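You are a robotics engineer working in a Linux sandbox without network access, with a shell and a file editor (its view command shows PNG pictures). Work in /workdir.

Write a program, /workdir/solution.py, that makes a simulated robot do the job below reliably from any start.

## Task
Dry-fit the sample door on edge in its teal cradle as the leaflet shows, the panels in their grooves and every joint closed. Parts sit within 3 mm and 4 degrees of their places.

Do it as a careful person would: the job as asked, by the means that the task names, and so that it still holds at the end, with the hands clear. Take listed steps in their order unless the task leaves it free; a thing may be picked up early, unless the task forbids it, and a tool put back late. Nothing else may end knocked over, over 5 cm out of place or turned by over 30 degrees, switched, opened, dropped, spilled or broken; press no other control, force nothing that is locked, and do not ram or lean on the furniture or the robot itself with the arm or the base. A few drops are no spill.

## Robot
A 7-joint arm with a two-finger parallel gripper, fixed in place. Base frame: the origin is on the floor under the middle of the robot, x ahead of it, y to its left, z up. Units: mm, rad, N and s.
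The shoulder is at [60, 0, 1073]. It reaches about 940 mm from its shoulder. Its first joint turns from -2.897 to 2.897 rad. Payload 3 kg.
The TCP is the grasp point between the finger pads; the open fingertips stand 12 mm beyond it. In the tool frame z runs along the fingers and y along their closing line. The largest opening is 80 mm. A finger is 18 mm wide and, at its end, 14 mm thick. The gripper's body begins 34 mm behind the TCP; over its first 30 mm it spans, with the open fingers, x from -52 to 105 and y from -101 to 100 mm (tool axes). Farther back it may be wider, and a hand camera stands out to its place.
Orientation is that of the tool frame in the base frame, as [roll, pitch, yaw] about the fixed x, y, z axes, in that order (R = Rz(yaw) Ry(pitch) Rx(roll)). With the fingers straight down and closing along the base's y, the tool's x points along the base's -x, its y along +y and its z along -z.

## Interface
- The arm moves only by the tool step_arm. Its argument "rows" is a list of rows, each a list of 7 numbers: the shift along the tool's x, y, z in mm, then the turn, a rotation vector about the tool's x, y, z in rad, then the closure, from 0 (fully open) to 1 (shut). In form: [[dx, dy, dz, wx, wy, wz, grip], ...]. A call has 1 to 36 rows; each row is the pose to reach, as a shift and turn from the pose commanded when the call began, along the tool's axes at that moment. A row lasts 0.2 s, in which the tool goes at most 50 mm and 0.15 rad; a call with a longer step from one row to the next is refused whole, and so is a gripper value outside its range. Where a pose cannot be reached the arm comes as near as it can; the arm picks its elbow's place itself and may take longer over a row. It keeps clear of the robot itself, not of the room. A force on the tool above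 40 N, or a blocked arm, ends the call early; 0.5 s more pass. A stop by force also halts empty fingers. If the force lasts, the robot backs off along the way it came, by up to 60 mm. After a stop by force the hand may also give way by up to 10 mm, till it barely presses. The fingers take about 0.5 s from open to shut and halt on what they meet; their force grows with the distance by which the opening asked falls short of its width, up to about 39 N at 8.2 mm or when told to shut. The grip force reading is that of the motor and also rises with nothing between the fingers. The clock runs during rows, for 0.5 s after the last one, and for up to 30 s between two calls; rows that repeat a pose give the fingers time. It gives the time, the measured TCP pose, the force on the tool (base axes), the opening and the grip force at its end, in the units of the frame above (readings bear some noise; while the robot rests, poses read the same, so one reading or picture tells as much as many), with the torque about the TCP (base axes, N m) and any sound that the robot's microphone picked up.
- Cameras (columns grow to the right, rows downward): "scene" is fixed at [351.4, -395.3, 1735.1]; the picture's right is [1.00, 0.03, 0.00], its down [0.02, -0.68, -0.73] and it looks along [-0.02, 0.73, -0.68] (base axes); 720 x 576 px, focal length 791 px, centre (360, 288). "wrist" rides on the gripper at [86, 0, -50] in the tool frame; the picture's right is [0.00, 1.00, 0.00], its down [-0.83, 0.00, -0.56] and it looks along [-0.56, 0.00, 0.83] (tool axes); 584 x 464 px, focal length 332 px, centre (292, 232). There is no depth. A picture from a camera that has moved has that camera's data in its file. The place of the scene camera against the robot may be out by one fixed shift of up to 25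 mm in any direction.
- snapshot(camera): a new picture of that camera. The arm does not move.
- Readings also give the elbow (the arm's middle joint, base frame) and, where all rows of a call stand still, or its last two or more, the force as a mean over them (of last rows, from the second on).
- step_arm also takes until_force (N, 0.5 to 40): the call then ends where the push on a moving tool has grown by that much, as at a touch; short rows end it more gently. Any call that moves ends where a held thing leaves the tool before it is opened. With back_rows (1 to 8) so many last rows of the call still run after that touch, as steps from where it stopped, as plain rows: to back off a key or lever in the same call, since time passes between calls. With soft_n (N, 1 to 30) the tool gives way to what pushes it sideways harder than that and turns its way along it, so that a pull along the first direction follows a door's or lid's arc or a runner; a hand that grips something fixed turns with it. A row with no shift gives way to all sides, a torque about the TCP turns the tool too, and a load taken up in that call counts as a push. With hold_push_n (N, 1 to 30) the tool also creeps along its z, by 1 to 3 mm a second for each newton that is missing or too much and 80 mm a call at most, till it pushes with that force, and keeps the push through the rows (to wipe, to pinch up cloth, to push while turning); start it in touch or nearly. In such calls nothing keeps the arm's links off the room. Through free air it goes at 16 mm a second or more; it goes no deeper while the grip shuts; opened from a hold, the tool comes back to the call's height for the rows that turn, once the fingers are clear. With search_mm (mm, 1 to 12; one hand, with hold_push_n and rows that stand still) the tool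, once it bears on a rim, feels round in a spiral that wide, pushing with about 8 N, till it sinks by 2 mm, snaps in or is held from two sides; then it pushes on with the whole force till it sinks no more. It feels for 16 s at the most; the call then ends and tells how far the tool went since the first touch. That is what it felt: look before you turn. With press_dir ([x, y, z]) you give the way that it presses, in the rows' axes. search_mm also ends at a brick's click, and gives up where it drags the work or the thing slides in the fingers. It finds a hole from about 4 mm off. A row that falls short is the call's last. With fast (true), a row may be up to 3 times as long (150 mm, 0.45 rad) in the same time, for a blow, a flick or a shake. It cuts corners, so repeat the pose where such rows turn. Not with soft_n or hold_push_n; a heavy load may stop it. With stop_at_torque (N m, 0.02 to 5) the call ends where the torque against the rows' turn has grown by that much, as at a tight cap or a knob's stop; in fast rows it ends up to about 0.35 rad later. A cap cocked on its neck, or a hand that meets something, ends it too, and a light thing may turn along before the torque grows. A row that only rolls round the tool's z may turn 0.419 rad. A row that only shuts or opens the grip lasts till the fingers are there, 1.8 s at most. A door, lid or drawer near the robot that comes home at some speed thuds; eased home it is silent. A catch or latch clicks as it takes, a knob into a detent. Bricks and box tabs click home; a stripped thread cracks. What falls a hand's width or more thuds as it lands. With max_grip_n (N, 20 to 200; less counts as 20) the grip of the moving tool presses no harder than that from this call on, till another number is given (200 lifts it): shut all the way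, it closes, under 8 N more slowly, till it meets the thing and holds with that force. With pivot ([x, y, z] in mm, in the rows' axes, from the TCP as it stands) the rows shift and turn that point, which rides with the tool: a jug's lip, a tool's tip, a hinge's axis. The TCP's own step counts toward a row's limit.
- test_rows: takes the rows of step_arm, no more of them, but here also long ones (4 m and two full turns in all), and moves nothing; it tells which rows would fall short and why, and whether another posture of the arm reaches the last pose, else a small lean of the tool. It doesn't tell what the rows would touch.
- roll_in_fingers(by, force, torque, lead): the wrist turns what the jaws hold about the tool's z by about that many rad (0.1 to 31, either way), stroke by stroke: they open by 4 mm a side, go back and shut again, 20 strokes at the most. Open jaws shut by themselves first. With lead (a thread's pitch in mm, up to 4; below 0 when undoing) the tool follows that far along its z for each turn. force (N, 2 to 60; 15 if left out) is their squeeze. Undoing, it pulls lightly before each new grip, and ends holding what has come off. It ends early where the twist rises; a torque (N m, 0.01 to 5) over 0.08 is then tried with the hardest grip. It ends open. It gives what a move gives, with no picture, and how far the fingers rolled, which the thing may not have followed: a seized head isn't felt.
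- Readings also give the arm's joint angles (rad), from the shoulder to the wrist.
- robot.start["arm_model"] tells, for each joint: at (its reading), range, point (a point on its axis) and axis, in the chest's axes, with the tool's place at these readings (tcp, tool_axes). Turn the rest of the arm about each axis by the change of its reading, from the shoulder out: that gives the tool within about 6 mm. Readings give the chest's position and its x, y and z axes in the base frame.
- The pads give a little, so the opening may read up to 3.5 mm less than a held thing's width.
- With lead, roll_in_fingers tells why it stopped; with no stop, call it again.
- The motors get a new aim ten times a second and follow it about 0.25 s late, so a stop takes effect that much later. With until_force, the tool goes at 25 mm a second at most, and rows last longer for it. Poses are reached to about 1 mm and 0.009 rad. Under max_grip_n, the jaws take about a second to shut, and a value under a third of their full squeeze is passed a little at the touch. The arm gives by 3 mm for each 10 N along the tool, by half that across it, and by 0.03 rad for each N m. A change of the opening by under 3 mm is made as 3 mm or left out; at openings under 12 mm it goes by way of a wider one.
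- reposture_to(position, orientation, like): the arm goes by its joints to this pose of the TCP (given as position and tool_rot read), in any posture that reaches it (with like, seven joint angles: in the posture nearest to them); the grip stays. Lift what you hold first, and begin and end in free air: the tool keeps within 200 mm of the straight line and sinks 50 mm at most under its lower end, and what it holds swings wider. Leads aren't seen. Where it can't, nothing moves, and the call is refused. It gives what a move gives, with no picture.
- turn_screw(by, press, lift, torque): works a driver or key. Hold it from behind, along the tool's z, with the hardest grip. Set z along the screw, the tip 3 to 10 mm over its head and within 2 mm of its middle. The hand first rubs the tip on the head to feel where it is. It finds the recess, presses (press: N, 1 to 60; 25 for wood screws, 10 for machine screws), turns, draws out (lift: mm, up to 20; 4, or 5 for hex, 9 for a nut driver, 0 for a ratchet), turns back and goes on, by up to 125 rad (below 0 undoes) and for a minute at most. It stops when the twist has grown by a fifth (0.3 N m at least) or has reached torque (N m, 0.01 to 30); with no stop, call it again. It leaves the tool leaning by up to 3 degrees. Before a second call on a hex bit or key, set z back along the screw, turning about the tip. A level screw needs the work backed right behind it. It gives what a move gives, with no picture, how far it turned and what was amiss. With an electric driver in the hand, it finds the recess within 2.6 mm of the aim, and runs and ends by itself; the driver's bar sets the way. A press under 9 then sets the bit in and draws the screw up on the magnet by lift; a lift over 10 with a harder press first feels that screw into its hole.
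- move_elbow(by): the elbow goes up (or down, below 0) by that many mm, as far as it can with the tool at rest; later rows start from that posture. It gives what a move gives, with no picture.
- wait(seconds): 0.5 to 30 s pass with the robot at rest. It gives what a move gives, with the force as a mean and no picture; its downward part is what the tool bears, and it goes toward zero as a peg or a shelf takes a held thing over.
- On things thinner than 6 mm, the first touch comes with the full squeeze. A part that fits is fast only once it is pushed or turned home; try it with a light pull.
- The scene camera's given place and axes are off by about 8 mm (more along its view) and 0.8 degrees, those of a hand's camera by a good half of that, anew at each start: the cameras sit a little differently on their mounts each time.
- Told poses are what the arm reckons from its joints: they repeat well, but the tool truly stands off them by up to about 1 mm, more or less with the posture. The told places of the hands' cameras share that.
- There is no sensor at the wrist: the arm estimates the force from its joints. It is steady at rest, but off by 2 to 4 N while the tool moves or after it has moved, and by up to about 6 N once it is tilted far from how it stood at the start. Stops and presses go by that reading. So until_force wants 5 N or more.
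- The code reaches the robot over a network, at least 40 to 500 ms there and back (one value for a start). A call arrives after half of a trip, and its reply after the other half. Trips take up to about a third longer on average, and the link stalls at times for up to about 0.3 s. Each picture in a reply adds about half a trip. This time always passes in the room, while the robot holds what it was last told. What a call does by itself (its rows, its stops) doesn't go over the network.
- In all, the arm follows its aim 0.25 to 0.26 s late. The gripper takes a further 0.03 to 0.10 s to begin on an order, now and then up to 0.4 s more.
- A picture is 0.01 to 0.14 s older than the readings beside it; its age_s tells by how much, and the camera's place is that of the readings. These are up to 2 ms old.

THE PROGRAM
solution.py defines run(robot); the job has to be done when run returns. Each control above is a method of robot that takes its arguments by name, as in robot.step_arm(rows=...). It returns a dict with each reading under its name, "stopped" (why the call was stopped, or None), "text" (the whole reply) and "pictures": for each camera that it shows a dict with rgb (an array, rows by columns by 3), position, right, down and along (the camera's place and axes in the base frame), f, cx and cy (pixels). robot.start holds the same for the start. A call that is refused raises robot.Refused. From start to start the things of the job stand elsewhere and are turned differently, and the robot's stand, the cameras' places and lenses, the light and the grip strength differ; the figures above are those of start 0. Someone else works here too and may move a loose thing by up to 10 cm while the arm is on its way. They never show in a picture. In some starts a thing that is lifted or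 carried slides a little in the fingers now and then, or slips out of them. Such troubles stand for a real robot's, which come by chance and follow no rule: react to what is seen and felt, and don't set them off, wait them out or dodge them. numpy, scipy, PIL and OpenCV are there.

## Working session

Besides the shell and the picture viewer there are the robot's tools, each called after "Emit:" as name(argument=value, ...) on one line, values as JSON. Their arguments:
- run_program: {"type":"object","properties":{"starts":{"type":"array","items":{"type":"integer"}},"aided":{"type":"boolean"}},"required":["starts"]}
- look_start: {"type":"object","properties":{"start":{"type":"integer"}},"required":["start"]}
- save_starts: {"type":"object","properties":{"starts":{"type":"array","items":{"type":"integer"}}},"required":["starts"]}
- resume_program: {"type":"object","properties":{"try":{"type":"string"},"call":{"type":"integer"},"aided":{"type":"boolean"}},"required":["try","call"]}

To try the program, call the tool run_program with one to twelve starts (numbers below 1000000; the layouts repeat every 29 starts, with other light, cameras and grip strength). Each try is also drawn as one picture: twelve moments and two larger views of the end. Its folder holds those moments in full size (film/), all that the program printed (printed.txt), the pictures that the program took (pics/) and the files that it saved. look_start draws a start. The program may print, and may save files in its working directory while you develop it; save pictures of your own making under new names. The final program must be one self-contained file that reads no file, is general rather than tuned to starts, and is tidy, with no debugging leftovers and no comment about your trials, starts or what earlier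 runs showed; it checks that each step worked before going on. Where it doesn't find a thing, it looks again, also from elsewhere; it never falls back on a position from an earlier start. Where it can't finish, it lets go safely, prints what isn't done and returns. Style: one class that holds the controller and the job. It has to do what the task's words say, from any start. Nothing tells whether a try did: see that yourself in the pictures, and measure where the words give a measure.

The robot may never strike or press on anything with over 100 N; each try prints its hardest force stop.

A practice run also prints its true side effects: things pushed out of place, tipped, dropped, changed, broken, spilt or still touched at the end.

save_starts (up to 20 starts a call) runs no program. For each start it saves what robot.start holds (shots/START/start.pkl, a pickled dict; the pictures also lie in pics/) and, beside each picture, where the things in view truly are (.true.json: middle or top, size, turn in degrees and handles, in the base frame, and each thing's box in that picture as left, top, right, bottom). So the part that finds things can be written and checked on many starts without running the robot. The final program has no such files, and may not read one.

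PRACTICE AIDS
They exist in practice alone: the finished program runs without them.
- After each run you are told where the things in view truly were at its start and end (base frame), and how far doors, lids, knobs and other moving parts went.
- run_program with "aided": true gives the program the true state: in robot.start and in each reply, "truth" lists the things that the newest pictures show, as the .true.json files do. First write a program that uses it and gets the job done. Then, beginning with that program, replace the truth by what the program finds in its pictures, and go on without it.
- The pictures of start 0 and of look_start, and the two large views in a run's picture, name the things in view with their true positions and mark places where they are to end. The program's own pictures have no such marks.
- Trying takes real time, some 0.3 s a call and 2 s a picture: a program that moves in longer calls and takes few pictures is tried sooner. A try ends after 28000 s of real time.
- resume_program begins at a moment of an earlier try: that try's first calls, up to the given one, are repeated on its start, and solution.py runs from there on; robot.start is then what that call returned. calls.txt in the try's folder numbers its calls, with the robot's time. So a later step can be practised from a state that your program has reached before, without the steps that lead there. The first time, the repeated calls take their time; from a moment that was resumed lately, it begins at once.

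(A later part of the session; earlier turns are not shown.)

```bash
cd /workdir/dev && cat p5_grasp.py
```

```text
# ---------------------------------------------------------------- grasps

HAND = hand_boxes()
HOVER = 70.0            # from how far off a part is measured before it is gripped
FINGERTIP = 11.5        # how far the fingers reach beyond the TCP


def option(cost, pose, settled, width, opening, firm=False):
    """A way to hold a part: the tool's pose in the part's frame as it comes, and once the pads have squared the part.

    In a firm grasp the part hangs below the fingers and keeps its place in them.
    """
    return SimpleNamespace(cost=cost, pose=pose, settled=settled, width=width, opening=opening, firm=firm)


def points_down(tool):
    return tool[..., 2, 2] < -0.3


def top_grasps(part):
    """Grasps over the top edge of a part, across its thickness."""
    _, half, top = HALF_SIZES[family(part.kind)]
    if "stile" in part.kind:
        places, depths, rolls = (0, -30, 30, -60, 60), (18, 13, 9, 6), (0, -3, 3, -5.5, 5.5, -8, 8, -13, 13)
    else:
        places, depths, rolls = (0,), (24 if part.kind == "panel" else 18, 14), (0,)
    options = []
    for x, depth, roll, heading, tilt in product(places, depths, rolls, (0, 180), (0, -12, 12, -24, 24)):
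        poses = (shift(x, 0, top - depth) @ turn(z=heading) @ turn(x=r) @ turn(y=tilt) @ turn(x=180) for r in (roll, 0))
        cost = ((x / 21) ** 2 + abs(roll) / 4 + abs(tilt) / 8 + (depths[0] - depth) / 12
                + (depth < 8) / 2 + 4 * (abs(roll) > 10))
        options.append(option(cost, *poses, 2 * half, 2 * half + 22, firm=True))
    return options


def upper_sides(part):
    """For each long side that faces up, two frames with y into it and z along it, and the part's half sizes in them."""
    lengthwise = turn(y=90 * ("stile" in part.kind))
    frames = [lengthwise @ turn(z=side) @ turn(y=end) for side, end in product((0, 90, 180, 270), (0, 180))]
    return [(frame, np.abs(frame[:3, :3]).T @ HALF_SIZES[family(part.kind)])
            for frame in frames if (part.pose @ frame)[2, 1] < -0.3]


def side_grasps(part, places, leans, rolls=(0,)):
    """Grasps over a long side of a lying rail or stile; `lean` is the fingers' angle to its length, 90 being square."""
    options = []
    for frame, (across, high, _) in upper_sides(part):
        depths = (5.5, 3, 0.5) if high < 10 else (16, 10, 5)
        for (i, place), (j, lean), (k, depth), roll in product(*map(enumerate, (places, leans, depths)), rolls):
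            poses = [frame @ shift(0, depth - high, place) @ turn(z=r) @ turn(x=lean) @ turn(z=-90) @ turn(x=180)
                     for r in (roll, 0)]
            options += [option(0.5 * i + 0.5 * j + 0.83 * k + abs(roll) / 4 + n, *poses, 2 * across, 2 * across + room)
                        for n, room in enumerate((27, 15, 8)) if room > 5 + abs(roll) / 3]
    return options


def moving_grasps(part):
    """All grasps by which a stile or rail can be moved elsewhere as it is."""
    if upright(part):
        return top_grasps(part)
    return side_grasps(part, (0, 15, -15, 30, -30, 40, -40, 48, -48), (90, 75, 105, 60, 120, 50), (0, -6, 6, -12, 12))


def easy_grasps(part):
    """A few grasps of a lying part that leave the fingers plenty of room."""
    return [grasp for grasp in side_grasps(part, (0, 35, -35), (90, 60, 120)) if grasp.opening > grasp.width + 20]


def scoops():
    """Grasps of a leaning panel's edge or corner. If the hand comes in steeper, the panel swings into line."""
    corners = ((64.5, 45), (64.5, 32), (64.5, 55), (42, 55), (20, 55))
    anchors = [(x, 64.5, 0) for x in (0, -35, 35)]
    anchors += [(side * 55, z, side * tilt) for side in (-1, 1) for z, tilt in corners]
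    skews, options = (0, 15, 28, 38, 47, 55, 62), []
    for flip, (x, z, tilt), skew, side, reach in product(HALF_TURNS, anchors, skews, (-1, 1), (20, 14, 7)):
        edge = flip @ shift(x, 0, z) @ turn(y=tilt) @ turn(x=180)
        depth = reach + 6 * bool(tilt)
        span = (depth * np.sin(np.radians(skew)) + 6) / np.cos(np.radians(skew))
        pose = edge @ shift(y=-3 * side) @ turn(x=skew * side) @ shift(0, side * span / 2, depth - FINGERTIP)
        cost = skew / 15 + (20 - reach) ** 2 / 36 + abs(x) / 70 + abs(tilt) / 60 + (64.5 - z) / 30
        options.append(option(cost, pose, edge @ shift(z=depth - FINGERTIP), 6.0, span + 16))
    return options


def end_grasps(part):
    """Grasps near the ends of a stile, by which it can be pulled but not lifted."""
    return side_grasps(part, (120, -120, 143, -143, 90, -90), (90, 65, 115, 45, 135)) if "stile" in part.kind else []


def fingertip_presses(part):
    """Ways to put both fingertips on top of a rail or stile; wide apart and in the middle they steer it best."""
    options = []
    for frame, (_, high, length) in upper_sides(part):
        ends = (length - 30, 30 - length)
        spreads = [(56, 0, 0), *product([22], ends, [0]), *product([12], (0, *ends), (-45, 45, 90))]
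        for (opening, place, yaw), lean in product(spreads, (0, 10, -10, 20, -20, 35, -35, 48, -48)):
            pose = (frame @ shift(0, -high, place) @ turn(y=yaw) @ turn(z=lean) @ turn(x=-90)
                    @ shift(-9 * np.sign(lean), 0, -FINGERTIP))
            options.append(option(abs(lean) / 30 - opening / 15 + abs(place) / length, pose, pose, 0.0, opening))
    return options


def drag_moves(part):
    """Rows of motions by which a part could be dragged, the shortest first: across and round, then along its length."""
    for frame, (_, _, length) in upper_sides(part)[:1]:
        middle = shift(*part.pose[:3, 3]) @ turn(z=np.degrees(np.arctan2(*(part.pose @ frame)[1::-1, 2])))
        lengths = [d for d in range(-250, 251, 25) if abs(d) < 1.7 * length]
        moves = product(lengths, (0, 18, -18, 35, -35, 60, -60), np.array([0, 1, -1, 2, -2]) * 1650 / length)
        for along, across, yaw in sorted(moves, key=lambda move: np.hypot(*move[:2]) + abs(move[2]) * length / 55):
            yield np.array([middle @ shift(along * max(t - 1, 0), across * min(t, 1)) @ turn(z=yaw * min(t, 1))
                            @ inv(middle) for t in np.linspace(0, 2, 13)])


def hand_is_clear(poses, opening, obstacles, margin=1.0):
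    """For each tool pose, whether fingers and hand keep clear of the obstacles."""
    poses = np.reshape(poses, (-1, 4, 4))
    distances = np.linalg.norm(obstacles[0][:, :3, 3] - poses[:, :3, 3].mean(0), axis=1)
    near = distances - np.linalg.norm(obstacles[1], axis=1) < 250 + np.linalg.norm(np.ptp(poses[:, :3, 3], axis=0))
    obstacles = obstacles[0][near], obstacles[1][near]
    if not near.any():
        return np.ones(len(poses), bool)
    fingers, hand = (clearance(poses, moving, obstacles) for moving in (finger_boxes(opening), HAND))
    return (fingers > margin) & (hand > margin + 3)


def way_out(tool, opening, obstacles, part):
    """The direction in which the open hand can leave a part: straight up or else backwards; None if it has no room.

    With the part in its fingers it always goes straight up.
    """
    def is_clear(way, things):
        return hand_is_clear([shift(*way * d) @ tool for d in (0, 12, 24, 35, HOVER)], opening, things).all()

    up, back = np.array([0, 0, 1.0]), -tool[:3, 2]
    if not (hand_is_clear(tool, opening, obstacles)[0] and is_clear(up, obstacles)):
        return None
    if back[2] > 0.6 and (part is None or is_clear(up, part)):
        return up
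    return back if is_clear(back, obstacles) and (part is None or is_clear(back, part)) else None
```

```bash
cd /workdir/dev && sed -n 1,400p p6_job.py
```

```text
# ---------------------------------------------------------------- the job

TABLE = body("table", np.eye(4))
BOARD_BELOW_SHOULDER = 341.0
SWING_HEIGHT = 100.0
MOST_MOVES = 50
MOST_REPEATS = 6        # how often the same thing may go wrong
SURVEY = [([0, -30, 0], 430, -90, 0), ([-300, -30, 0], 420, -90, 5), ([-300, -60, 0], 400, 150, 30),
          ([-60, -60, 0], 400, 150, 30), ([230, -50, 30], 420, 180, 15)]
SEARCH = [([300, -30, 0], 420, -90, 5), ([0, 90, 0], 380, 180, 25), ([-120, 90, 0], 380, 0, 25),
          ([0, -150, 0], 380, -90, 0), ([-450, 40, 0], 420, -90, 0)]
STILE_SPOTS = [(216, 95), (-230, 105), (200, -135), (-200, -135), (0, -135), (260, -135), (-260, -135)]
RAIL_SPOTS = [(x, -118) for x in (0, 90, -90, 180, 45, -45, 135, -150, 250, -210, 320, -280)]
END_SPOTS = [(-230, -125), (230, -125), (0, -120), (-380, -125), (380, -125), (-360, 110),
             (-110, -120), (110, -120), (230, 110)]
FRONT = ([0, 0, 115], 300, -90, -25)
LEAFLET = [SimpleNamespace(name=name, kind=kind, pose=pose) for name, kind, pose in (
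    ("bottom stile", "bottom stile", shift(z=STILE_TOP - 22.5)),
    ("left end rail", "end rail", shift(-137.5, 0, MIDDLE)),
    ("left panel", "panel", shift(-68.75, 0, MIDDLE - 0.5)),
    ("mid rail", "mid rail", shift(z=MIDDLE)),
    ("right end rail", "end rail", shift(137.5, 0, MIDDLE) @ turn(z=180)),
    ("right panel", "panel", shift(68.75, 0, MIDDLE - 0.5)),
    ("top stile", "top stile", shift(z=MIDDLE + 77.5)))]
FINISHED = [body(step.kind, shift(0, y, 3) @ step.pose) for step in LEAFLET[:-1] for y in (-4, 4)]


def camera_pose(target, distance, heading, tilt):
    """The tool's pose from which the hand camera looks at the target."""
    return (shift(*target) @ turn(z=heading) @ turn(y=-tilt) @ turn(x=180)
            @ shift(0.561 * distance - 86, 0, 50 - 0.828 * distance))


def in_door(part):
    x, y, z = part.pose[:3, 3]
    return upright(part) and abs(y) < 0.1 * z + 3 and abs(x) < 150


def fallen(part):
    """Whether a stile is not on edge the right way up, or a panel stands in no slot."""
    if part.kind != "panel":
        return "stile" in part.kind and not upright(part)
    in_stand = any((np.abs(part.pose[:3, 3] - [x, y, 64.5]) < [50, 6, 6]).all() for x, y in PANEL_STANDS)
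    return not (in_door(part) or upright(part) and in_stand)


def in_place(part, step):
    """Whether a part sits home; one that is only just put in has to be closer than one that was passed before."""
    limit = 2.6 if part.kind == "panel" else 2.3 if part.step is step else 1.6
    offsets = [apart(part.pose, pose) for pose in same_poses(step.kind, step.pose)]
    return part.kind == step.kind and any(distance < limit and angle < 2.5 for distance, angle in offsets)


def lift_to_clear(kind, pose, others):
    """How far a part has to be above this pose to be free of everything."""
    lifts = np.arange(0, 200, 2.0)
    gaps = clearance([shift(z=z) @ pose for z in lifts], boxes_of([body(kind, np.eye(4))]), boxes_of(others))
    return lifts[gaps < 3].max(initial=0) + 3


def stays_up(start, end):
    """Whether a part that is dragged like this stays on the board, or on the table if it lies there."""
    on_board = [(np.abs(pose[:2, 3]) < limit).all() for pose, limit in ((start, [440, 160]), (end, [425, 145]))]
    return on_board[1] or not on_board[0] and end[1, 3] > -180


def cheapest(plans):
    return min(filter(None, plans), key=lambda plan: plan.cost, default=None)


class Mishap(Exception):
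    """Something did not go as planned; the scene has to be looked over before going on."""


class DoorFitter:
    """Moves the arm, keeps track of the parts and works through the leaflet."""

    def __init__(self, robot):
        self.robot = robot
        self.arm = arm_model(robot.start)
        self.reading = robot.start
        self.frame = np.eye(4)      # the kit frame in the base frame
        self.aim = self.tool        # the tool pose last commanded, in the base frame
        self.mount = np.eye(4)      # the hand camera's mounting error
        self.bias = np.eye(4)       # where the tool truly is, seen from its told pose
        self.closure = 0.0
        self.fixtures = [KIT, TABLE]
        self.parts = []
        self.held = None
        self.errand = None          # the plan by which the held part was taken
        self.gripped = None         # the held part's pose in the tool frame when the fingers shut
        self.in_hand = None         # the same as last measured
        self.misses = []            # tool poses at which a grip has failed

    # ------------------------------------------------------------ state

    @property
    def tool(self):
        """The tool's pose as the arm tells it."""
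        pose = shift(*self.reading["position"])
        pose[:3, :3] = Rotation.from_euler("xyz", self.reading["tool_rot"]).as_matrix()
        return inv(self.frame) @ pose

    @property
    def joints(self):
        return np.array(self.reading["joint angles"])

    @property
    def gap(self):
        return self.reading["finger_gap"]

    def around(self, part=None):
        """All known bodies but this one."""
        return [b for b in self.fixtures + self.parts if b is not part]

    def other_parts(self, part):
        return [other for other in self.parts if other is not part]

    def steps_left(self):
        return [step for step in LEAFLET if not any(part.step is step for part in self.parts)]

    def take_note(self, reply):
        self.reading = reply
        if self.held:
            self.held.pose = self.tool @ self.bias @ self.in_hand
            if self.gap < self.errand.grasp.width - 4:
                part, self.held = self.held, None
                part.pose = self.errand.start.pose
                raise Mishap(f"the {part.kind} slipped out of the fingers")

    # ------------------------------------------------------------ moving

    def glide(self, goal, pace=25.0, touch=None):
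        """Moves the tool straight to the goal, `pace` mm a row; tells whether something stopped it."""
        while True:
            start = self.aim
            twist = to_twist(inv(start) @ self.frame @ goal)
            count = int(max(np.linalg.norm(twist[:3]) / pace, np.linalg.norm(twist[3:]) / 0.08)) + 1
            shares = np.arange(1, min(count, 36) + 1) / count
            rows = [[*(twist * share).tolist(), self.closure] for share in shares]
            self.reading = self.robot.step_arm(rows=rows, **({"until_force": touch} if touch else {}))
            stopped, reached = bool(self.reading["stopped"]), self.frame @ self.tool
            gone = (inv(start) @ reached)[:3, 3] @ twist[:3] / max(twist[:3] @ twist[:3], 1.0)
            self.aim = start @ from_twist(twist * (np.clip(gone, 0, 1) if stopped else shares[-1]))
            if stopped and apart(self.aim, reached)[0] > 2:
                self.aim = reached
            self.take_note(self.reading)
            if stopped and "blocked" in self.reading["stopped"]:
                raise Mishap("the arm was blocked")
            if stopped or count <= 36:
                return stopped

    def move(self, goal, pace=25.0, touch=None):
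        """Glides through what should be free air, and makes sure of getting there."""
        for _ in range(2):
            if self.glide(goal, pace, touch):
                raise Mishap(f"the arm was stopped: {self.reading['stopped']}")
            if apart(self.tool, goal)[0] < 3:
                return
            log("short", to_twist(inv(goal) @ self.tool), self.reading["force"])
            self.aim = self.frame @ self.tool
        raise Mishap("the arm did not get where it was sent")

    def rise(self, height, pace=10.0):
        self.move(shift(z=height) @ inv(self.frame) @ self.aim, pace)

    def set_fingers(self, opening):
        closure = float(np.clip(1 - opening / 80, 0, 1))
        if closure != self.closure:
            self.closure = closure
            self.take_note(self.robot.step_arm(rows=[[0, 0, 0, 0, 0, 0, closure]] * 2))

    def follow(self, poses, joints):
        """Joint angles near `joints` for these poses, or None if one is out of reach; a level hand needs more room."""
        seeds = np.tile(joints, (len(poses), 1))
        solved, arrived = solve_joints(self.arm, self.frame @ np.array(poses), seeds, 24, 0.15)
        least = LEAST_ROOM * (3 if poses[0][2, 2] > -0.55 else 1)
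        return solved if arrived.all() and joint_room(self.arm, solved).min() > least else None

    def has_room(self, tools, margin):
        """For each tool pose, whether the hand and what it holds keep this margin, even if that has slid down."""
        obstacles = boxes_of(self.around(self.held))
        room = hand_is_clear(tools, self.gap, obstacles, margin)
        if self.held:
            load = boxes_of([body(self.held.kind, np.eye(4))])
            for slide in (0, 20):
                room &= clearance(shift(z=-slide) @ tools @ self.in_hand, load, obstacles) > margin
        return room

    def headroom(self, pose):
        """How far the tool has to be above this pose to swing freely."""
        heights = max(0.0, SWING_HEIGHT - pose[2, 3]) + np.arange(0, 241, 20.0)
        return heights[self.has_room(np.array([shift(z=z) @ pose for z in heights]), 25).argmax()]

    def swings_clear(self, start, end):
        """Whether the joints can turn evenly from one posture to the other; the arm won't if the tool sinks far."""
        path = np.linspace(start, end, 10 + int(25 * np.abs(end - start).max()))
        tools = forward(self.arm, path)[0]
        return (tools[:, 2, 3].min() > tools[[0, -1], 2, 3].min() - 30
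                and self.has_room(inv(self.frame) @ tools, 20).all()
                and link_clearance(self.arm, path, self.frame, boxes_of(self.around(self.held))).min() > 12)

    def find_way(self, start, end):
        """A short and clear way between two postures, if any, that keeps low and over the board."""
        shoulder = apply(inv(self.frame), self.arm.points[0])
        even = np.linspace(start, end, 9)
        tools = inv(self.frame) @ forward(self.arm, even)[0]
        curve, line = tools[:, :3, 3], np.linspace(tools[0, :3, 3], tools[-1, :3, 3], 9)
        hub = [shoulder[0] / 2, -60, shoulder[2] + 150]
        places = [curve + share * (hub - curve) * [0.3, 0.3, 1] for share in (0.15, 0.4, 0.7, 1)]
        places += [line + [0, y, z] for y, z in ((0, 15), (0, 60), (0, 120), (-60, 40))]
        poses = np.tile(tools, (len(places), 1, 1))
        poses[:, :3, 3] = np.concatenate(places)
        stops = solve_joints(self.arm, self.frame @ poses, np.tile(even, (len(places), 1)), 16, 0.1)[0]
        stops = np.vstack([start, end, np.clip(stops, self.arm.low + LEAST_ROOM, self.arm.high - LEAST_ROOM)])
        _, y, z = apply(inv(self.frame), forward(self.arm, (stops[:, None] + stops).reshape(-1, 7) / 2)[0][:, :3, 3]).T
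        risks = (np.maximum(z - 150, 0) + 2 * np.maximum(-150 - y, 0)).reshape(len(stops), -1)
        risks = risks / 2 + (risks.diagonal() + risks.diagonal()[:, None]) / 4
        lengths = (0.3 + np.linalg.norm(stops[:, None] - stops, axis=2)) * (1 + risks / (100 if self.held else 500))
        while True:
            onward, way = dijkstra(lengths, indices=1, return_predecessors=True)[1], [0]
            if onward[0] < 0:
                return None
            while way[-1] != 1:
                way.append(onward[way[-1]])
            blocked = next(((a, b) for a, b in zip(way, way[1:]) if not self.swings_clear(stops[a], stops[b])), None)
            if blocked is None:
                return stops[way[1:]]
            lengths[blocked] = lengths[blocked[::-1]] = 0

    def swing(self, joints, splits=3):
        """Goes to a posture by the joints; if that is refused, in parts, and the shortest of those straight."""
        pose = forward(self.arm, joints[None])[0][0]
        try:
            self.reading = self.robot.reposture_to(
                position=pose[:3, 3].tolist(), like=joints.tolist(),
                orientation=Rotation.from_matrix(pose[:3, :3]).as_euler("xyz").tolist())
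        except self.robot.Refused:
            if splits:
                self.swing((self.joints + joints) / 2, splits - 1)
                self.swing(joints, splits - 1)
            else:
                self.move(inv(self.frame) @ pose)
            return
        astray = self.reading["stopped"] or apart(pose, self.frame @ self.tool)[0] > 3
        self.aim = self.frame @ self.tool if astray else pose
        self.take_note(self.reading)
        if self.reading["stopped"]:
            raise Mishap(f"the arm was stopped: {self.reading['stopped']}")

    def travel(self, goal, joints):
        """Goes to a pose with the given posture: straight up out of tight places, across, and straight down."""
        for extra in (0, 70, 140):
            up, down = self.headroom(self.tool) + extra / 3, self.headroom(goal) + extra
            if up > 1:
                self.rise(up, 25)
            end = solve_joints(self.arm, self.frame @ shift(z=down) @ goal, joints[None], 24, 0.15 * bool(down))[0][0]
            way = self.find_way(self.joints, end)
            if way is not None:
                break
        else:
            raise Mishap("no clear way was found")
        self.bias = np.eye(4)
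        for stop in way:
            for between in np.linspace(self.joints, stop, 2 + int(np.abs(stop - self.joints)[:6].max() / 1.7))[1:]:
                self.swing(between)
        if apart(inv(self.frame) @ self.aim, goal)[0] > 0.5:
            self.move(goal)

    def posture_for(self, poses, obstacles):
        """Joint angles for the last of these tool poses, if the arm can go straight from there to the others."""
        for joints in postures(self.arm, self.frame @ poses[0], self.joints)[:4]:
            path = self.follow(poses, joints)
            if path is not None and link_clearance(self.arm, path, self.frame, obstacles).min() > 3:
                return path[-1]
        return None

    # ------------------------------------------------------------ looking

    def picture(self, camera):
        return self.robot.snapshot(camera=camera)["pictures"][camera]

    def look(self):
        """A picture from the hand, lined up with the kit and with the bottom stile once that is fitted."""
        view = make_view(self.picture("wrist"), self.frame, self.tool, self.gap, self.mount)
        fit([view], [body("kit", np.eye(4), FIXED)], self.fixtures[2:] + self.parts, [5, 3, 2, 1.5], settle=True)
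        self.bias = inv(view.tool) @ true_tool(view)
        return view

    def go_to_look(self, target, distance, heading, tilt):
        obstacles = boxes_of(self.around(self.held))
        for turned, tilted in product((0, 25, -25, 50, -50), (0, 12, -12)):
            pose = camera_pose(target, distance, heading + turned, tilt + tilted)
            joints = self.posture_for([pose], obstacles)
            if joints is not None and hand_is_clear(pose, 80, obstacles, 15)[0]:
                self.travel(pose, joints)
                return True
        return False

    def glimpse_kit(self):
        """The kit's rough place and the leaflet from the scene camera; the arm moves aside if it hides the cradle."""
        shoulder, picture = self.arm.points[0], self.robot.start["pictures"]["scene"]
        for aside in (-0.5, 1.0, -0.5):
            scene = make_view(picture, np.eye(4))
            score, rough = find_cradle(scene, shoulder, shoulder[2] - BOARD_BELOW_SHOULDER)
            if score > 0.3:
                kit = body("kit", rough, [20, 20, 15, 1, 1, 3])
                fit([scene], [kit], [], [12, 9, 7, 5, 3, 2, 1.5])
                scene.camera = inv(kit.pose) @ scene.camera
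                self.frame, self.fixtures = rough, [KIT, TABLE, find_leaflet([scene], [KIT])]
                return
            self.rise(max(0.0, shoulder[2] + 100 - self.aim[2, 3]), 25)
            self.swing(self.joints + [aside, 0, 0, 0, 0, 0, 0])
            picture = self.picture("scene")
        raise Mishap("the cradle is not to be seen")

    def find_kit(self):
        """Sets the kit frame and the hand camera's mounting from a round of pictures, and finds the parts in them."""
        self.glimpse_kit()
        shots = [(self.picture("wrist"), self.frame @ self.tool) for spot in SURVEY if self.go_to_look(*spot)]
        if not shots:
            raise Mishap("the kit is out of reach")
        mount = mount_from_pads([make_view(picture, np.eye(4), tool) for picture, tool in shots])
        views = [make_view(picture, np.eye(4), tool, 80, mount) for picture, tool in shots]
        rough = find_cradle(views[0], self.arm.points[0], self.frame[2, 3])[1]
        kit = body("kit", rough, [20, 20, 10, 0.01, 0.01, 3])
        fit(views[:1], [kit], [], [10, 7, 5, 3])
        fit(views, [kit], [], [12, 9, 6])
        fit(views, [kit], [], [6, 5, 4, 3, 2, 1.5, 1.5], settle=True, mounting=True)
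        log("kit", edge_support(views, kit, []), to_twist(views[0].mount), self.fixtures[2])
        if edge_support(views, kit, [])[0] < 0.45:
            raise Mishap("the cradle could not be measured")
        self.frame, self.mount = kit.pose, views[0].mount
        for view in views:
            view.told, view.tool, view.camera = (inv(self.frame) @ p for p in (view.told, view.tool, view.camera))
        self.take_stock(views)

    def take_stock(self, views):
        """Finds the parts outside the door anew, looking from further places while some are missing."""
        fitted = [part for part in self.parts if in_door(part)]
        last_seen = [part for part in self.parts if not in_door(part)]
        found = find_parts(views, fitted, last_seen, 0.55)
        if len(fitted + found) < len(LEAFLET):
            views, found = views + [self.look() for spot in SEARCH if self.go_to_look(*spot)], []
            for least in (0.6, 0.52, 0.45):
                found += find_parts(views, fitted + found, last_seen, least, anywhere=True)
        refine(views, found, fitted)
        name_parts(views, found, fitted)
        self.parts = fitted + found
        log("stock", self.parts)

    def survey(self):
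        """Looks the whole board over."""
        self.inspect(doubting=True)
        self.take_stock([self.look() for spot in SURVEY if self.go_to_look(*spot)])
        if any(in_door(part) and not part.step for part in self.parts):
            self.inspect()

    def neighbours(self, part):
        """The bodies that may hide this part."""
        return [b for b in self.around(part) if b is not TABLE]

    def check_hold(self):
        """Measures how the part sits in the fingers."""
        view = self.look()
        self.held.pose = true_tool(view) @ self.gripped
        found = fit_in_hand(view, self.held, self.errand.grasp, self.neighbours(self.held))
        log("hold", found.kind, found.support, to_twist(inv(true_tool(view)) @ found.pose @ inv(self.gripped)), found.pose[:3, 3])
        if found.support > 0.4:
            self.in_hand = inv(true_tool(view)) @ found.pose
        self.held.pose = true_tool(view) @ self.in_hand

    def look_for_lid(self, view):
        """Notes if the top stile has dropped onto the door, where it hides the edges of the other parts."""
        rest = [part for part in self.parts if part.kind != "top stile"]
        lid = fit_in_door(view, body("top stile", LEAFLET[-1].pose), [KIT] + self.fixtures[2:] + rest, 0)
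        if lid.support > 0.62:
            self.parts = rest + [lid]

    def inspect(self, doubting=False):
        """Measures the door's parts from the front and forgets those that are gone; tells if all were as thought."""
        self.set_fingers(80)
        self.go_to_look(*FRONT)
        view, expected = self.look(), [part.kind for part in self.parts]
        if doubting:
            self.look_for_lid(view)
        fitted = [part for part in self.parts if in_door(part)]
        for part in fitted:
            height = next(step.pose[2, 3] for step in LEAFLET if step.kind == part.kind)
            part.pose = shift(part.pose[0, 3], 0, height) @ turn(z=180 * (part.pose[0, 0] < 0))
        for part in sorted(fitted, key=lambda part: -part.pose[2, 3]):
            closed = any(other is not part and abs(other.pose[2, 3] - LEAFLET[-1].pose[2, 3]) < 1.5 for other in fitted)
            found = fit_in_door(view, part, self.neighbours(part), 0.35 if closed else 0.55)
            part.pose = found.pose
            if found.support < 0.35:
                self.parts = self.other_parts(part)
            elif "rail" in part.kind and all(other.kind != "top stile" for other in fitted):
                rename_rail(view, part, self.neighbours(part))
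            part.step = next((step for step in LEAFLET if in_place(part, step)), None)
```

```bash
cd /workdir/dev && sed -n 401,770p p6_job.py
```

```text
            log("inspect", part.kind, found.support, found.pose[:3, 3], np.degrees(np.arccos(min(1, found.pose[2, 2]))), bool(part.step))
        return expected == [part.kind for part in self.parts]

    # ------------------------------------------------------------ picking and placing

    def plan(self, part, grasps, targets=None, extra=(), for_later=False):
        """The cheapest grasp that works where the part is and at one of the target poses, or None.

        `for_later` asks for a target from which the part is easy to take again.
        """
        others = self.around(part) + list(extra)
        obstacles, places = boxes_of(others), np.array([part.pose, *(targets or [])])
        lift = cache(lambda i: max(HOVER, lift_to_clear(part.kind, places[i], others) + 35))
        reachable, awkward = {}, {}

        def access(i, hold, opening, grips):
            tool = places[i] @ hold
            way = way_out(tool, opening, obstacles, boxes_of([body(part.kind, places[i])]) if grips else None)
            if way is None:
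                return None
            key = (*np.round(tool[:3, :3].ravel() * 20), *np.round(tool[:3, 3] / 10), way[2] == 1)
            if key not in reachable:
                offsets = [(0, 0, 0), HOVER * way, (0, 0, lift(i) / 2), (0, 0, lift(i))]
                reachable[key] = self.posture_for([shift(*offset) @ tool for offset in offsets], obstacles)
            return None if reachable[key] is None else SimpleNamespace(pose=places[i], joints=reachable[key], way=way)

        def cost(grasp):
            return grasp.cost + 2 * sum(max(apart(miss, part.pose @ grasp.pose)) < 8 for miss in self.misses)

        for grasp in sorted((grasp for grasp in grasps if points_down(part.pose @ grasp.pose)), key=cost):
            choices = [i for i in np.flatnonzero(points_down(places @ grasp.settled)) if i and not awkward.get(i)]
            start = (choices or targets is None) and access(0, grasp.pose, grasp.opening, grasp.width > 0)
            if start and targets is None:
                return SimpleNamespace(part=part, grasp=grasp, cost=cost(grasp), start=start, end=None)
            for i in choices if start else []:
                end = access(i, grasp.settled, grasp.width + 14, True)
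                if end and for_later and i not in awkward:
                    awkward[i] = not self.handy(part, places[i])
                if end and not awkward.get(i):
                    return SimpleNamespace(part=part, grasp=grasp, cost=cost(grasp), start=start, end=end)
        return None

    def hover(self, plan):
        """Goes close to a part, measures it from there and sets the fingers."""
        part, tool = plan.part, plan.part.pose @ plan.grasp.pose
        self.set_fingers(80)
        self.travel(shift(*HOVER * plan.start.way) @ tool, plan.start.joints)
        sigma, guesses = [0.2 if in_door(part) else 2, 2, 0.4, 1, 0.4, 2], [part.pose]
        if not upright(part):
            vertical = np.abs(part.pose[2, :3])
            sigma = np.r_[3 - 1.5 * vertical, 2 + vertical]
            guesses = [shift(*d * tool[:3, 1]) @ part.pose for d in (0, -7, 7)]
        found = best_fit([self.look()], part.kind, guesses, self.neighbours(part), sigma, (8, 6, 4, 3, 2, 1.5))
        log("hover", part.kind, found.support, to_twist(inv(part.pose) @ found.pose), found.pose[:3, 3])
        self.misses.append(tool)
        if found.support < 0.4:
            if in_door(part):
                self.parts = self.other_parts(part)
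            raise Mishap(f"the {part.kind} is no longer where it was")
        part.pose = plan.start.pose = found.pose
        self.set_fingers(plan.grasp.opening)

    def grip(self, plan):
        part, grasp = plan.part, plan.grasp
        self.hover(plan)
        goal = part.pose @ grasp.pose @ inv(self.bias)
        self.move(shift(*35 * plan.start.way) @ goal)
        self.move(goal, 4, 10)
        self.set_fingers(0)
        log("gap", self.gap, self.reading["grip_force"], self.reading["force"])
        if not -3.5 < self.gap - grasp.width < 2 + 0.8 * apart(grasp.pose, grasp.settled)[1]:
            raise Mishap(f"the fingers missed the {part.kind}")

    def pick(self, plan):
        part, grasp = plan.part, plan.grasp
        log("pick", part.kind, grasp.cost, grasp.opening, part.pose[:3, 3], to_twist(grasp.pose), plan.end.pose[:3, 3], apart(grasp.pose, grasp.settled)[1])
        self.grip(plan)
        offset = to_twist(inv(self.tool @ self.bias) @ part.pose @ grasp.pose) * [1, 0, 1, 0, 1, 0]
        self.held, self.errand, part.step = part, plan, None
        self.gripped = self.in_hand = from_twist(offset) @ inv(grasp.settled)
        self.held.pose = self.tool @ self.bias @ self.in_hand

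    def tool_for(self, pose):
        """The told tool pose that brings the held part to this pose."""
        return pose @ inv(self.in_hand) @ inv(self.bias)

    def lift(self):
        """Lifts the held part free of everything, and makes sure that the pads lie flat on it."""
        self.rise(lift_to_clear(self.held.kind, self.held.pose, self.around(self.held)) + 35, 8)
        log("lifted", self.gap, self.reading["force"])
        if self.gap > self.errand.grasp.width + 2:
            raise Mishap(f"the {self.held.kind} is askew in the fingers")

    def lower(self, pose):
        """Lines the held part up over a pose and lowers it till it bears on something; gives the height left."""
        drop = self.held.pose[2, 3] - pose[2, 3]
        self.glide(self.tool_for(shift(z=drop) @ pose), 4, 12)
        self.glide(self.tool_for(shift(z=-7) @ pose), 2 if drop < 30 else 3.5, 10)
        log("lower", self.held.pose[:3, 3] - pose[:3, 3], self.reading["force"], bool(self.reading["stopped"]))
        return self.held.pose[2, 3] - pose[2, 3]

    def seat(self, pose, entry):
        """Puts the held part down from `entry` mm above; if it stops short at a groove or slot, tries a little aside.

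        A part that stops short all the same, and not by a tenon's length, has shifted in the fingers.
        """
        self.glide(self.tool_for(shift(z=entry + 3) @ pose), 8, 12)
        self.check_hold()
        left, fitting = self.lower(pose), in_door(body(self.held.kind, pose))
        panel = self.held.kind == "panel"
        for x, y in ((0, 1.5), (0, -1.5), (2, 0), (-2, 0), (0, 3), (0, -3), (0, 0)):
            if left > (33 if panel and x else 3.5 if fitting else 22 if panel else np.inf):
                self.rise(12, 5)
                left = self.lower(shift(x, y) @ pose)
        if fitting and 7 < left < 11:
            raise Mishap(f"the {self.held.kind} would not go in")
        if fitting and left < -6:
            raise Mishap(f"the {self.held.kind} missed the groove")
        if left > 33:
            raise Mishap(f"something is in the way of the {self.held.kind}")
        self.held.pose = pose

    def nudge(self, pose):
        """Rights the held part, shifts it along the groove and presses it down."""
        self.check_hold()
        self.glide(self.tool_for(shift(self.held.pose[0, 3] - pose[0, 3], 0, 1.5) @ pose), 2, 10)
        self.lower(pose)

    def release(self, way):
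        part, self.held = self.held, None
        top_up(part)
        self.set_fingers(self.errand.grasp.width + 14)
        self.move(shift(*HOVER * way) @ inv(self.frame) @ self.aim, 10)

    def place(self, site):
        """Brings the held part to a site from above and lets go."""
        entry = lift_to_clear(self.held.kind, site.pose, self.around(self.held))
        self.travel(shift(z=entry + 35) @ site.pose @ inv(self.in_hand), site.joints)
        self.check_hold()
        self.seat(site.pose, entry)
        self.release(site.way)

    def transfer(self, plan):
        self.pick(plan)
        self.lift()
        self.place(plan.end)
        self.misses.pop()

    def let_go(self):
        """Frees the hand after a mishap: what it holds goes back where it came from, or else straight down."""
        if not self.held:
            self.set_fingers(min(self.gap + 14, 80))
            self.rise(60)
            return
        try:
            self.lift()
            self.place(self.errand.start)
        except Mishap:
            if self.held:
                self.lower(shift(z=-self.held.pose[2, 3]) @ self.held.pose)
                self.release(-self.tool[:3, 2])

    # ------------------------------------------------------------ parts that lie

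    def plan_parking(self, stile):
        """Plans to put a stile on edge, the right way up, at a free spot."""
        spots = [shift(x, y, 22.5) @ turn(z=yaw + 180 * (stile.pose[0, 0] < 0))
                 for yaw in (0, 180) for x, y in STILE_SPOTS]
        return self.plan(stile, top_grasps(stile), spots, for_later=True)

    def plan_upending(self, stile):
        """Plans to stand a stile on its end, where the hand can take it by any side."""
        spots = [shift(x, y, 160) @ turn(z=yaw) @ turn(y=end)
                 for (x, y), yaw, end in product(END_SPOTS, range(0, 360, 45), (90, -90))]
        return self.plan(stile, side_grasps(stile, (0, 25, -25), (64, 58), (0, -10, 10)), spots, for_later=True)

    def plan_rail(self, rail):
        """Plans to stand a rail in the groove: at its place if the fingers have room there, else beside it."""
        step = next(step for step in self.steps_left() + LEAFLET if step.kind == rail.kind)
        home = step.pose[0, 3]
        spots = [shift(x - home) @ step.pose for x in (55 if step.kind == "mid rail" else home, 55, -55)]
        standing = [TABLE] + [part for part in self.other_parts(rail) if in_door(part) and part.kind != "bottom stile"]
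        spots = [spot for spot in spots if gap_between([body(rail.kind, spot)], standing) > 10][:1]
        grasps, plans = side_grasps(rail, (40, 30, 48, 20), (45, 50, 40, 55)), []
        for spot, facing in product(spots, (0, 180) if rail.kind == "end rail" else (0,)):
            plan = self.plan(rail, grasps, same_poses(rail.kind, spot @ turn(z=facing)))
            if plan:
                plan.cost += facing / 60
                plans.append(plan)
        return cheapest(plans)

    def plan_stand_up(self, part):
        """Plans the next move towards having a part upright where it is easy to take."""
        if part.kind == "panel":
            spots = [shift(x, y, 64.5) for x, y in PANEL_STANDS]
            spots = [spot for spot in spots if gap_between([body("panel", spot)], self.other_parts(part)) > 10]
            return self.plan(part, scoops(), [pose for spot in spots for pose in same_poses("panel", spot)])
        return self.plan_rail(part) if "rail" in part.kind else self.plan_parking(part) or self.plan_upending(part)

    def handy(self, part, pose):
        """Whether a part that is put down like this can be taken easily when its turn comes."""
        start, part.pose = part.pose, pose
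        if gap_between([part], self.other_parts(part)) < 25:
            plan = None
        elif upright(part):
            plan = self.plan(part, top_grasps(part), extra=FINISHED)
        else:
            plan = self.plan_stand_up(part)
        part.pose = start
        return plan is not None and plan.cost < 5

    def move_aside(self, part):
        """Moves a stile or a lying rail to a free spot; tells whether a way was found."""
        places = product(STILE_SPOTS, [90]) if "stile" in part.kind else product(RAIL_SPOTS, (0, 35, -35))
        spots = [shift(x, y, half[1]) @ turn(z=yaw) @ turn(x=-90) @ inv(frame)
                 for ((x, y), yaw), (frame, half) in product(places, upper_sides(part))]
        if "stile" in part.kind and upright(part):
            plan = self.plan_parking(part)
        else:
            plan = self.plan(part, moving_grasps(part), spots, for_later=True)
        if plan:
            self.transfer(plan)
        return bool(plan)

    def plan_drag(self, part, holds):
        """Plans to drag a part by one of these holds to a place nearby where it is easy to grip."""
        start, obstacles = part.pose, boxes_of(self.around(part))
        own = boxes_of([body(part.kind, np.eye(4))])
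        least = min(clearance(shift(z=3) @ start, own, obstacles)[0], 2.5) - 0.5
        holds = sorted(holds, key=lambda hold: hold.cost)
        plans = list(islice(filter(None, (self.plan(part, [hold]) for hold in holds)), 16))
        for moves in drag_moves(part) if plans and not self.plan(part, easy_grasps(part)) else []:
            way = moves @ start
            if not stays_up(start, way[-1]) or clearance(shift(z=3) @ way, own, obstacles).min() < least:
                continue
            part.pose = way[-1]
            worthwhile = self.plan(part, easy_grasps(part))
            part.pose = start
            for plan in plans if worthwhile else []:
                tools = np.array([*way, shift(*HOVER * plan.start.way) @ way[-1]]) @ plan.grasp.pose
                clear = hand_is_clear(tools, plan.grasp.opening, obstacles).all()
                if clear and self.follow(tools, plan.start.joints) is not None:
                    plan.moves = moves[[len(moves) // 2, -1]]
                    return plan
        return None

    def press(self, plan):
        """Sets the fingertips on a part and presses lightly."""
        self.hover(plan)
        goal = plan.part.pose @ plan.grasp.pose
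        self.move(shift(z=12) @ goal)
        if not self.glide(shift(z=-8) @ goal, 2, 7):
            raise Mishap(f"the fingers missed the {plan.part.kind}")
        self.glide(shift(z=(self.tool - goal)[2, 3] - 4.5) @ goal, 2)

    def drag(self, plan):
        log("drag", plan.part.kind, plan.part.pose[:3, 3], (plan.moves[-1] @ plan.part.pose)[:3, 3], apart(np.eye(4), plan.moves[-1]), plan.grasp.opening, plan.grasp.cost, plan.grasp.width, to_twist(plan.grasp.pose))
        (self.grip if plan.grasp.width else self.press)(plan)
        tool = shift(z=1.5 * bool(plan.grasp.width)) @ inv(self.frame) @ self.aim
        if not any(self.glide(move @ tool, 4) for move in plan.moves):
            self.misses.pop()
        log("dragged", self.reading["force"], self.gap, self.reading["stopped"])
        plan.part.pose = plan.moves[-1] @ plan.part.pose
        self.set_fingers(plan.grasp.opening)
        self.move(shift(*HOVER * plan.start.way) @ inv(self.frame) @ self.aim, 10)
        self.survey()

    def fetch(self, parts):
        """Makes one of these parts easier to grip, by moving it or what is in its way; tells whether it could."""
        nearby = [p for p in self.parts if all(p is not part for part in parts) and gap_between([p], parts) < 60]
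        free = [part for part in parts + nearby if part.kind != "panel" and not in_door(part)
                and not self.covered(part) and (self.shut_in(part) or not self.handy(part, part.pose))]
        if any(self.move_aside(part) for part in free):
            return True
        for holds, part in product((end_grasps, fingertip_presses), free):
            plan = self.plan_drag(part, holds(part))
            if plan:
                self.drag(plan)
                return True
        return False

    def shut_in(self, part):
        """Whether a loose stile or rail is in the door's way, or the door would leave the arm no easy way to it."""
        if in_door(part) or part.kind == "panel":
            return False
        grasps = [grasp for grasp in moving_grasps(part) if grasp.cost < 7]
        return gap_between([part], FINISHED) < 0 or not self.plan(part, grasps, extra=FINISHED)

    def covered(self, part):
        others = [p for p in self.parts if p is not part and p.pose[2, 3] > part.pose[2, 3] + 3]
        return gap_between([body(part.kind, shift(z=12) @ part.pose)], others) < -3

    def stand_up(self, parts):
        """Stands one of these parts up, or else works towards that; tells whether anything could be done."""
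        plan = cheapest(self.plan_stand_up(part) for part in parts if not self.covered(part))
        if plan:
            self.transfer(plan)
            if plan.part.kind == "panel":
                self.survey()
        return bool(plan) or self.fetch(parts)

    # ------------------------------------------------------------ the steps

    def put_in(self, step, part):
        """Brings an upright part to its place, if it can be gripped; one that is nearly there first gets a nudge."""
        targets = sorted(same_poses(step.kind, step.pose), key=lambda pose: apart(pose, part.pose)[1])
        offset = np.abs(part.pose - step.pose)[:3, 3]
        part.nudged = not part.nudged and (offset < [7, 15, 3]).all() and apart(part.pose, targets[0])[1] < 10
        plan = self.plan(part, top_grasps(part), targets[:1] if part.nudged else targets)
        if plan and part.nudged:
            self.pick(plan)
            self.misses.pop()
            self.nudge(plan.end.pose)
            self.release(plan.end.way)
        elif plan:
            self.transfer(plan)
        return bool(plan)

    def advance(self, step):
        """Makes one move towards having this step done; what has fallen over is set up first, while the door is low."""
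        if any(self.stand_up([part]) for part in filter(fallen, self.parts)):
            return
        parts = [part for part in self.parts if part.kind == step.kind and not part.step]
        early = [part for part in self.parts if step is not LEAFLET[0] or gap_between([part], FINISHED) < 0]
        if step is not LEAFLET[-1] and any(self.shut_in(part) and self.fetch([part]) for part in early):
            return
        standing = sorted(filter(upright, parts), key=lambda part: apart(part.pose, step.pose)[0])
        lids = [part for part in self.parts if part.kind == "top stile" and in_door(part)]
        if lids and step is not LEAFLET[-1]:
            if not self.move_aside(lids[0]):
                raise Mishap("the top stile can't be taken off again")
        elif not parts:
            raise Mishap(f"no {step.kind} is to be seen")
        elif not (any(self.put_in(step, part) for part in standing) or self.stand_up(parts)):
            raise Mishap(f"no {step.kind} can be gripped")
        if not self.inspect():
            raise Mishap("a part of the door is not where it was put")

    def work(self):
        """Works through the leaflet; after a mishap it frees the hand and looks everything over before going on."""
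        mishaps, upset = Counter(), False
        for _ in range(MOST_MOVES):
            try:
                if upset:
                    self.let_go()
                if not self.parts:
                    self.find_kit()
                elif upset:
                    self.survey()
                upset = False
                if not self.steps_left() or max(mishaps.values(), default=0) >= MOST_REPEATS:
                    break
                log("STEP", self.steps_left()[0].name)
                self.advance(self.steps_left()[0])
            except (Mishap, self.robot.Refused) as mishap:
                print(f"Mishap: {mishap}.")
                log("MISHAP", mishap)
                mishaps[str(mishap)] += 1
                upset = True
        if upset:
            with suppress(Mishap, self.robot.Refused):
                self.let_go()
        left = ", ".join(step.name for step in self.steps_left())
        print(f"Not done: {left}." if left else "The door is dry-fitted.")
        log("END", left, mishaps.total())


def run(robot):
    DoorFitter(robot).work()
```

```bash
cd /workdir && grep -E "drag|MISHAP|END" runs/030_start209/log.txt | cut -c1-220 | head -40; cat dev/kinsim.py | head -80
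```

```text
51 drag end rail [-295.1 125.9 9.5] [-295.1 125.9 9.5] [320.8 60] 12 0.82 0 [-0.55 -24.1 -25.5 -95.9 -61.9 -8.4]
62 dragged [1 -3.1 6.7] 11.9 None
79 drag end rail [-301.4 138.7 9.4] [-301.4 138.7 9.4] [331.7 60] 12 0.37 0 [-0.55 -24.1 -0.55 -95.9 -61.9 -8.4]
87 dragged [-0.5 -3.5 8.8] 11.9 None
104 drag end rail [-302.5 139.2 9.2] [-302.5 139.2 9.2] [333 60] 12 0.37 0 [-0.55 -24.1 -0.55 -95.9 -61.9 -8.4]
112 dragged [1.2 0.2 7.1] 12.3 None
129 drag end rail [-303 140.4 9.5] [-303 140.4 9.5] [333.9 60] 12 0.37 0 [-0.55 -24.1 -0.55 -95.9 -61.9 -8.4]
137 dragged [1.1 0.3 7.1] 12.3 None
154 drag end rail [-303 141.1 9.3] [-303 141.1 9.3] [334.3 60] 12 0.37 0 [-0.55 -24.1 -0.55 -95.9 -61.9 -8.4]
162 dragged [1.5 -1.9 7.7] 12.1 None
179 drag end rail [-305 143.2 9.2] [-296.4 109.3 9.2] [196.9 30] 56 -2.6 0 [-0.78 -24.1 0 33.8 -107.3 -107.3]
187 dragged [1.1 2.1 6.1] 56.1 None
203 drag end rail [-303.4 139.9 9.2] [-299.7 122.3 9.2] [184.6 30] 56 -2.6 0 [-0.78 -24.1 0 33.8 -107.3 -107.3]
211 dragged [3.3 0.8 5.1] 56.1 None
228 drag end rail [-301.5 126.8 8.8] [-301.5 126.8 8.8] [169.3 30] 12 0.32 0 [-3.2 -23.4 21.8 -91.8 -50.5 -20.4]
236 dragged [2.8 0.7 5.8] 11.7 None
252 drag end rail [-303.9 126.7 8.9] [-303.9 126.7 8.9] [170.4 30] 12 0.32 0 [-3.2 -23.4 21.8 -91.8 -50.5 -20.4]
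260 dragged [1.2 -0.6 6.3] 11.9 None
276 drag end rail [-304.9 126.1 8.9] [-304.9 126.1 8.9] [170.8 30] 12 0.32 0 [-3.2 -23.4 21.8 -91.8 -50.5 -20.4]
284 dragged [0.5 -2.1 7.8] 11.7 None
375 MISHAP the mid rail slipped out of the fingers
509 END  1
from lib import *
import copy
LY=pickle.load(open('cache/layouts.pkl','rb'))
OUT=[]
def log(*a):
    if a[0] in('pick','drag','MISHAP'): OUT.append(f"{a[0]}:{a[1] if a[0]=='MISHAP' else a[1][:3]}"+(f'{a[2]:.1f}' if a[0]=='pick' else f'{(a[3]-a[2]).round()}{a[4][1]:.0f}w{a[7]:.0f}' if a[0]=='drag' else ''))
    if a[0]=='END': OUT.append(str(a[1]))
import lib; lib.log=log; lib.print=lambda *a,**k:0
class Sim(DoorFitter):
    def __init__(s,lay):
        kit,B,L,arm,q0=copy.deepcopy(LY[lay])
        s.arm=arm; s.frame=kit; s.q=q0; s.T=forward(arm,q0[None])[0][0]; s.aim=s.T; s.bias=np.eye(4); s.closure=0; s.g=80
        s.fixtures=[KIT,TABLE,L]; s.parts=B; s.go_to=None; s.held=None; s.misses=[]; s.reading={'stopped':None,'grip_force':0,'force':0}; s.n=0
    tool=property(lambda s:inv(s.frame)@s.T); joints=property(lambda s:s.q); gap=property(lambda s:s.g)
    def find_kit(s): s.go_to_look(*SURVEY[-1])
    def survey(s): pass
    def look(s): return None
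    def hover(s,plan):
        s.set_fingers(80); s.travel(shift(*HOVER*plan.start.way)@plan.part.pose@plan.grasp.pose,plan.start.joints); s.misses.append(np.eye(4)); s.set_fingers(plan.grasp.opening)
    def check_hold(s): return True
    def inspect(s):
        s.g=80; s.go_to_look(*FRONT)
        for p in s.parts: p.step=next((t for t in LEAFLET if in_place(p,t)),None)
        return True
    def note(s):
        s.aim=s.T
        if s.held: s.held.pose=s.tool@s.in_hand
    def glide(s,goal,pace=25,touch=None):
        q=s.q[None]
        T0=s.T; tw=to_twist(inv(T0)@s.frame@goal)
        for k in (.25,.5,.75,1):
            q,ok=solve_joints(s.arm,T0@from_twist(tw*k),q,20,.1)
        if not ok[0]: OUT.append('SHORT')
        s.q=q[0]; s.T=s.frame@goal; s.note(); return touch==7
    def swing(s,j,splits=0): s.n+=1; s.q=j; s.T=forward(s.arm,j[None])[0][0]; s.note()
    def set_fingers(s,o): s.g=o if o else s.w
    def grip(s,plan): s.w=plan.grasp.width; super().grip(plan)
    def lower(s,pose): s.glide(s.tool_for(pose)); return 0
if __name__=='__main__':
  for lay in map(int,sys.argv[1:]) if len(sys.argv)>1 else range(29):
    OUT.clear(); t=time.time(); f=Sim(lay)
    f.go_to_look(*SURVEY[-1])
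    try: f.work()
    except Mishap as m: OUT.append('FAIL')
    print(lay,round(time.time()-t),f.n,' '.join(OUT).replace('pick:',''),flush=True)
```

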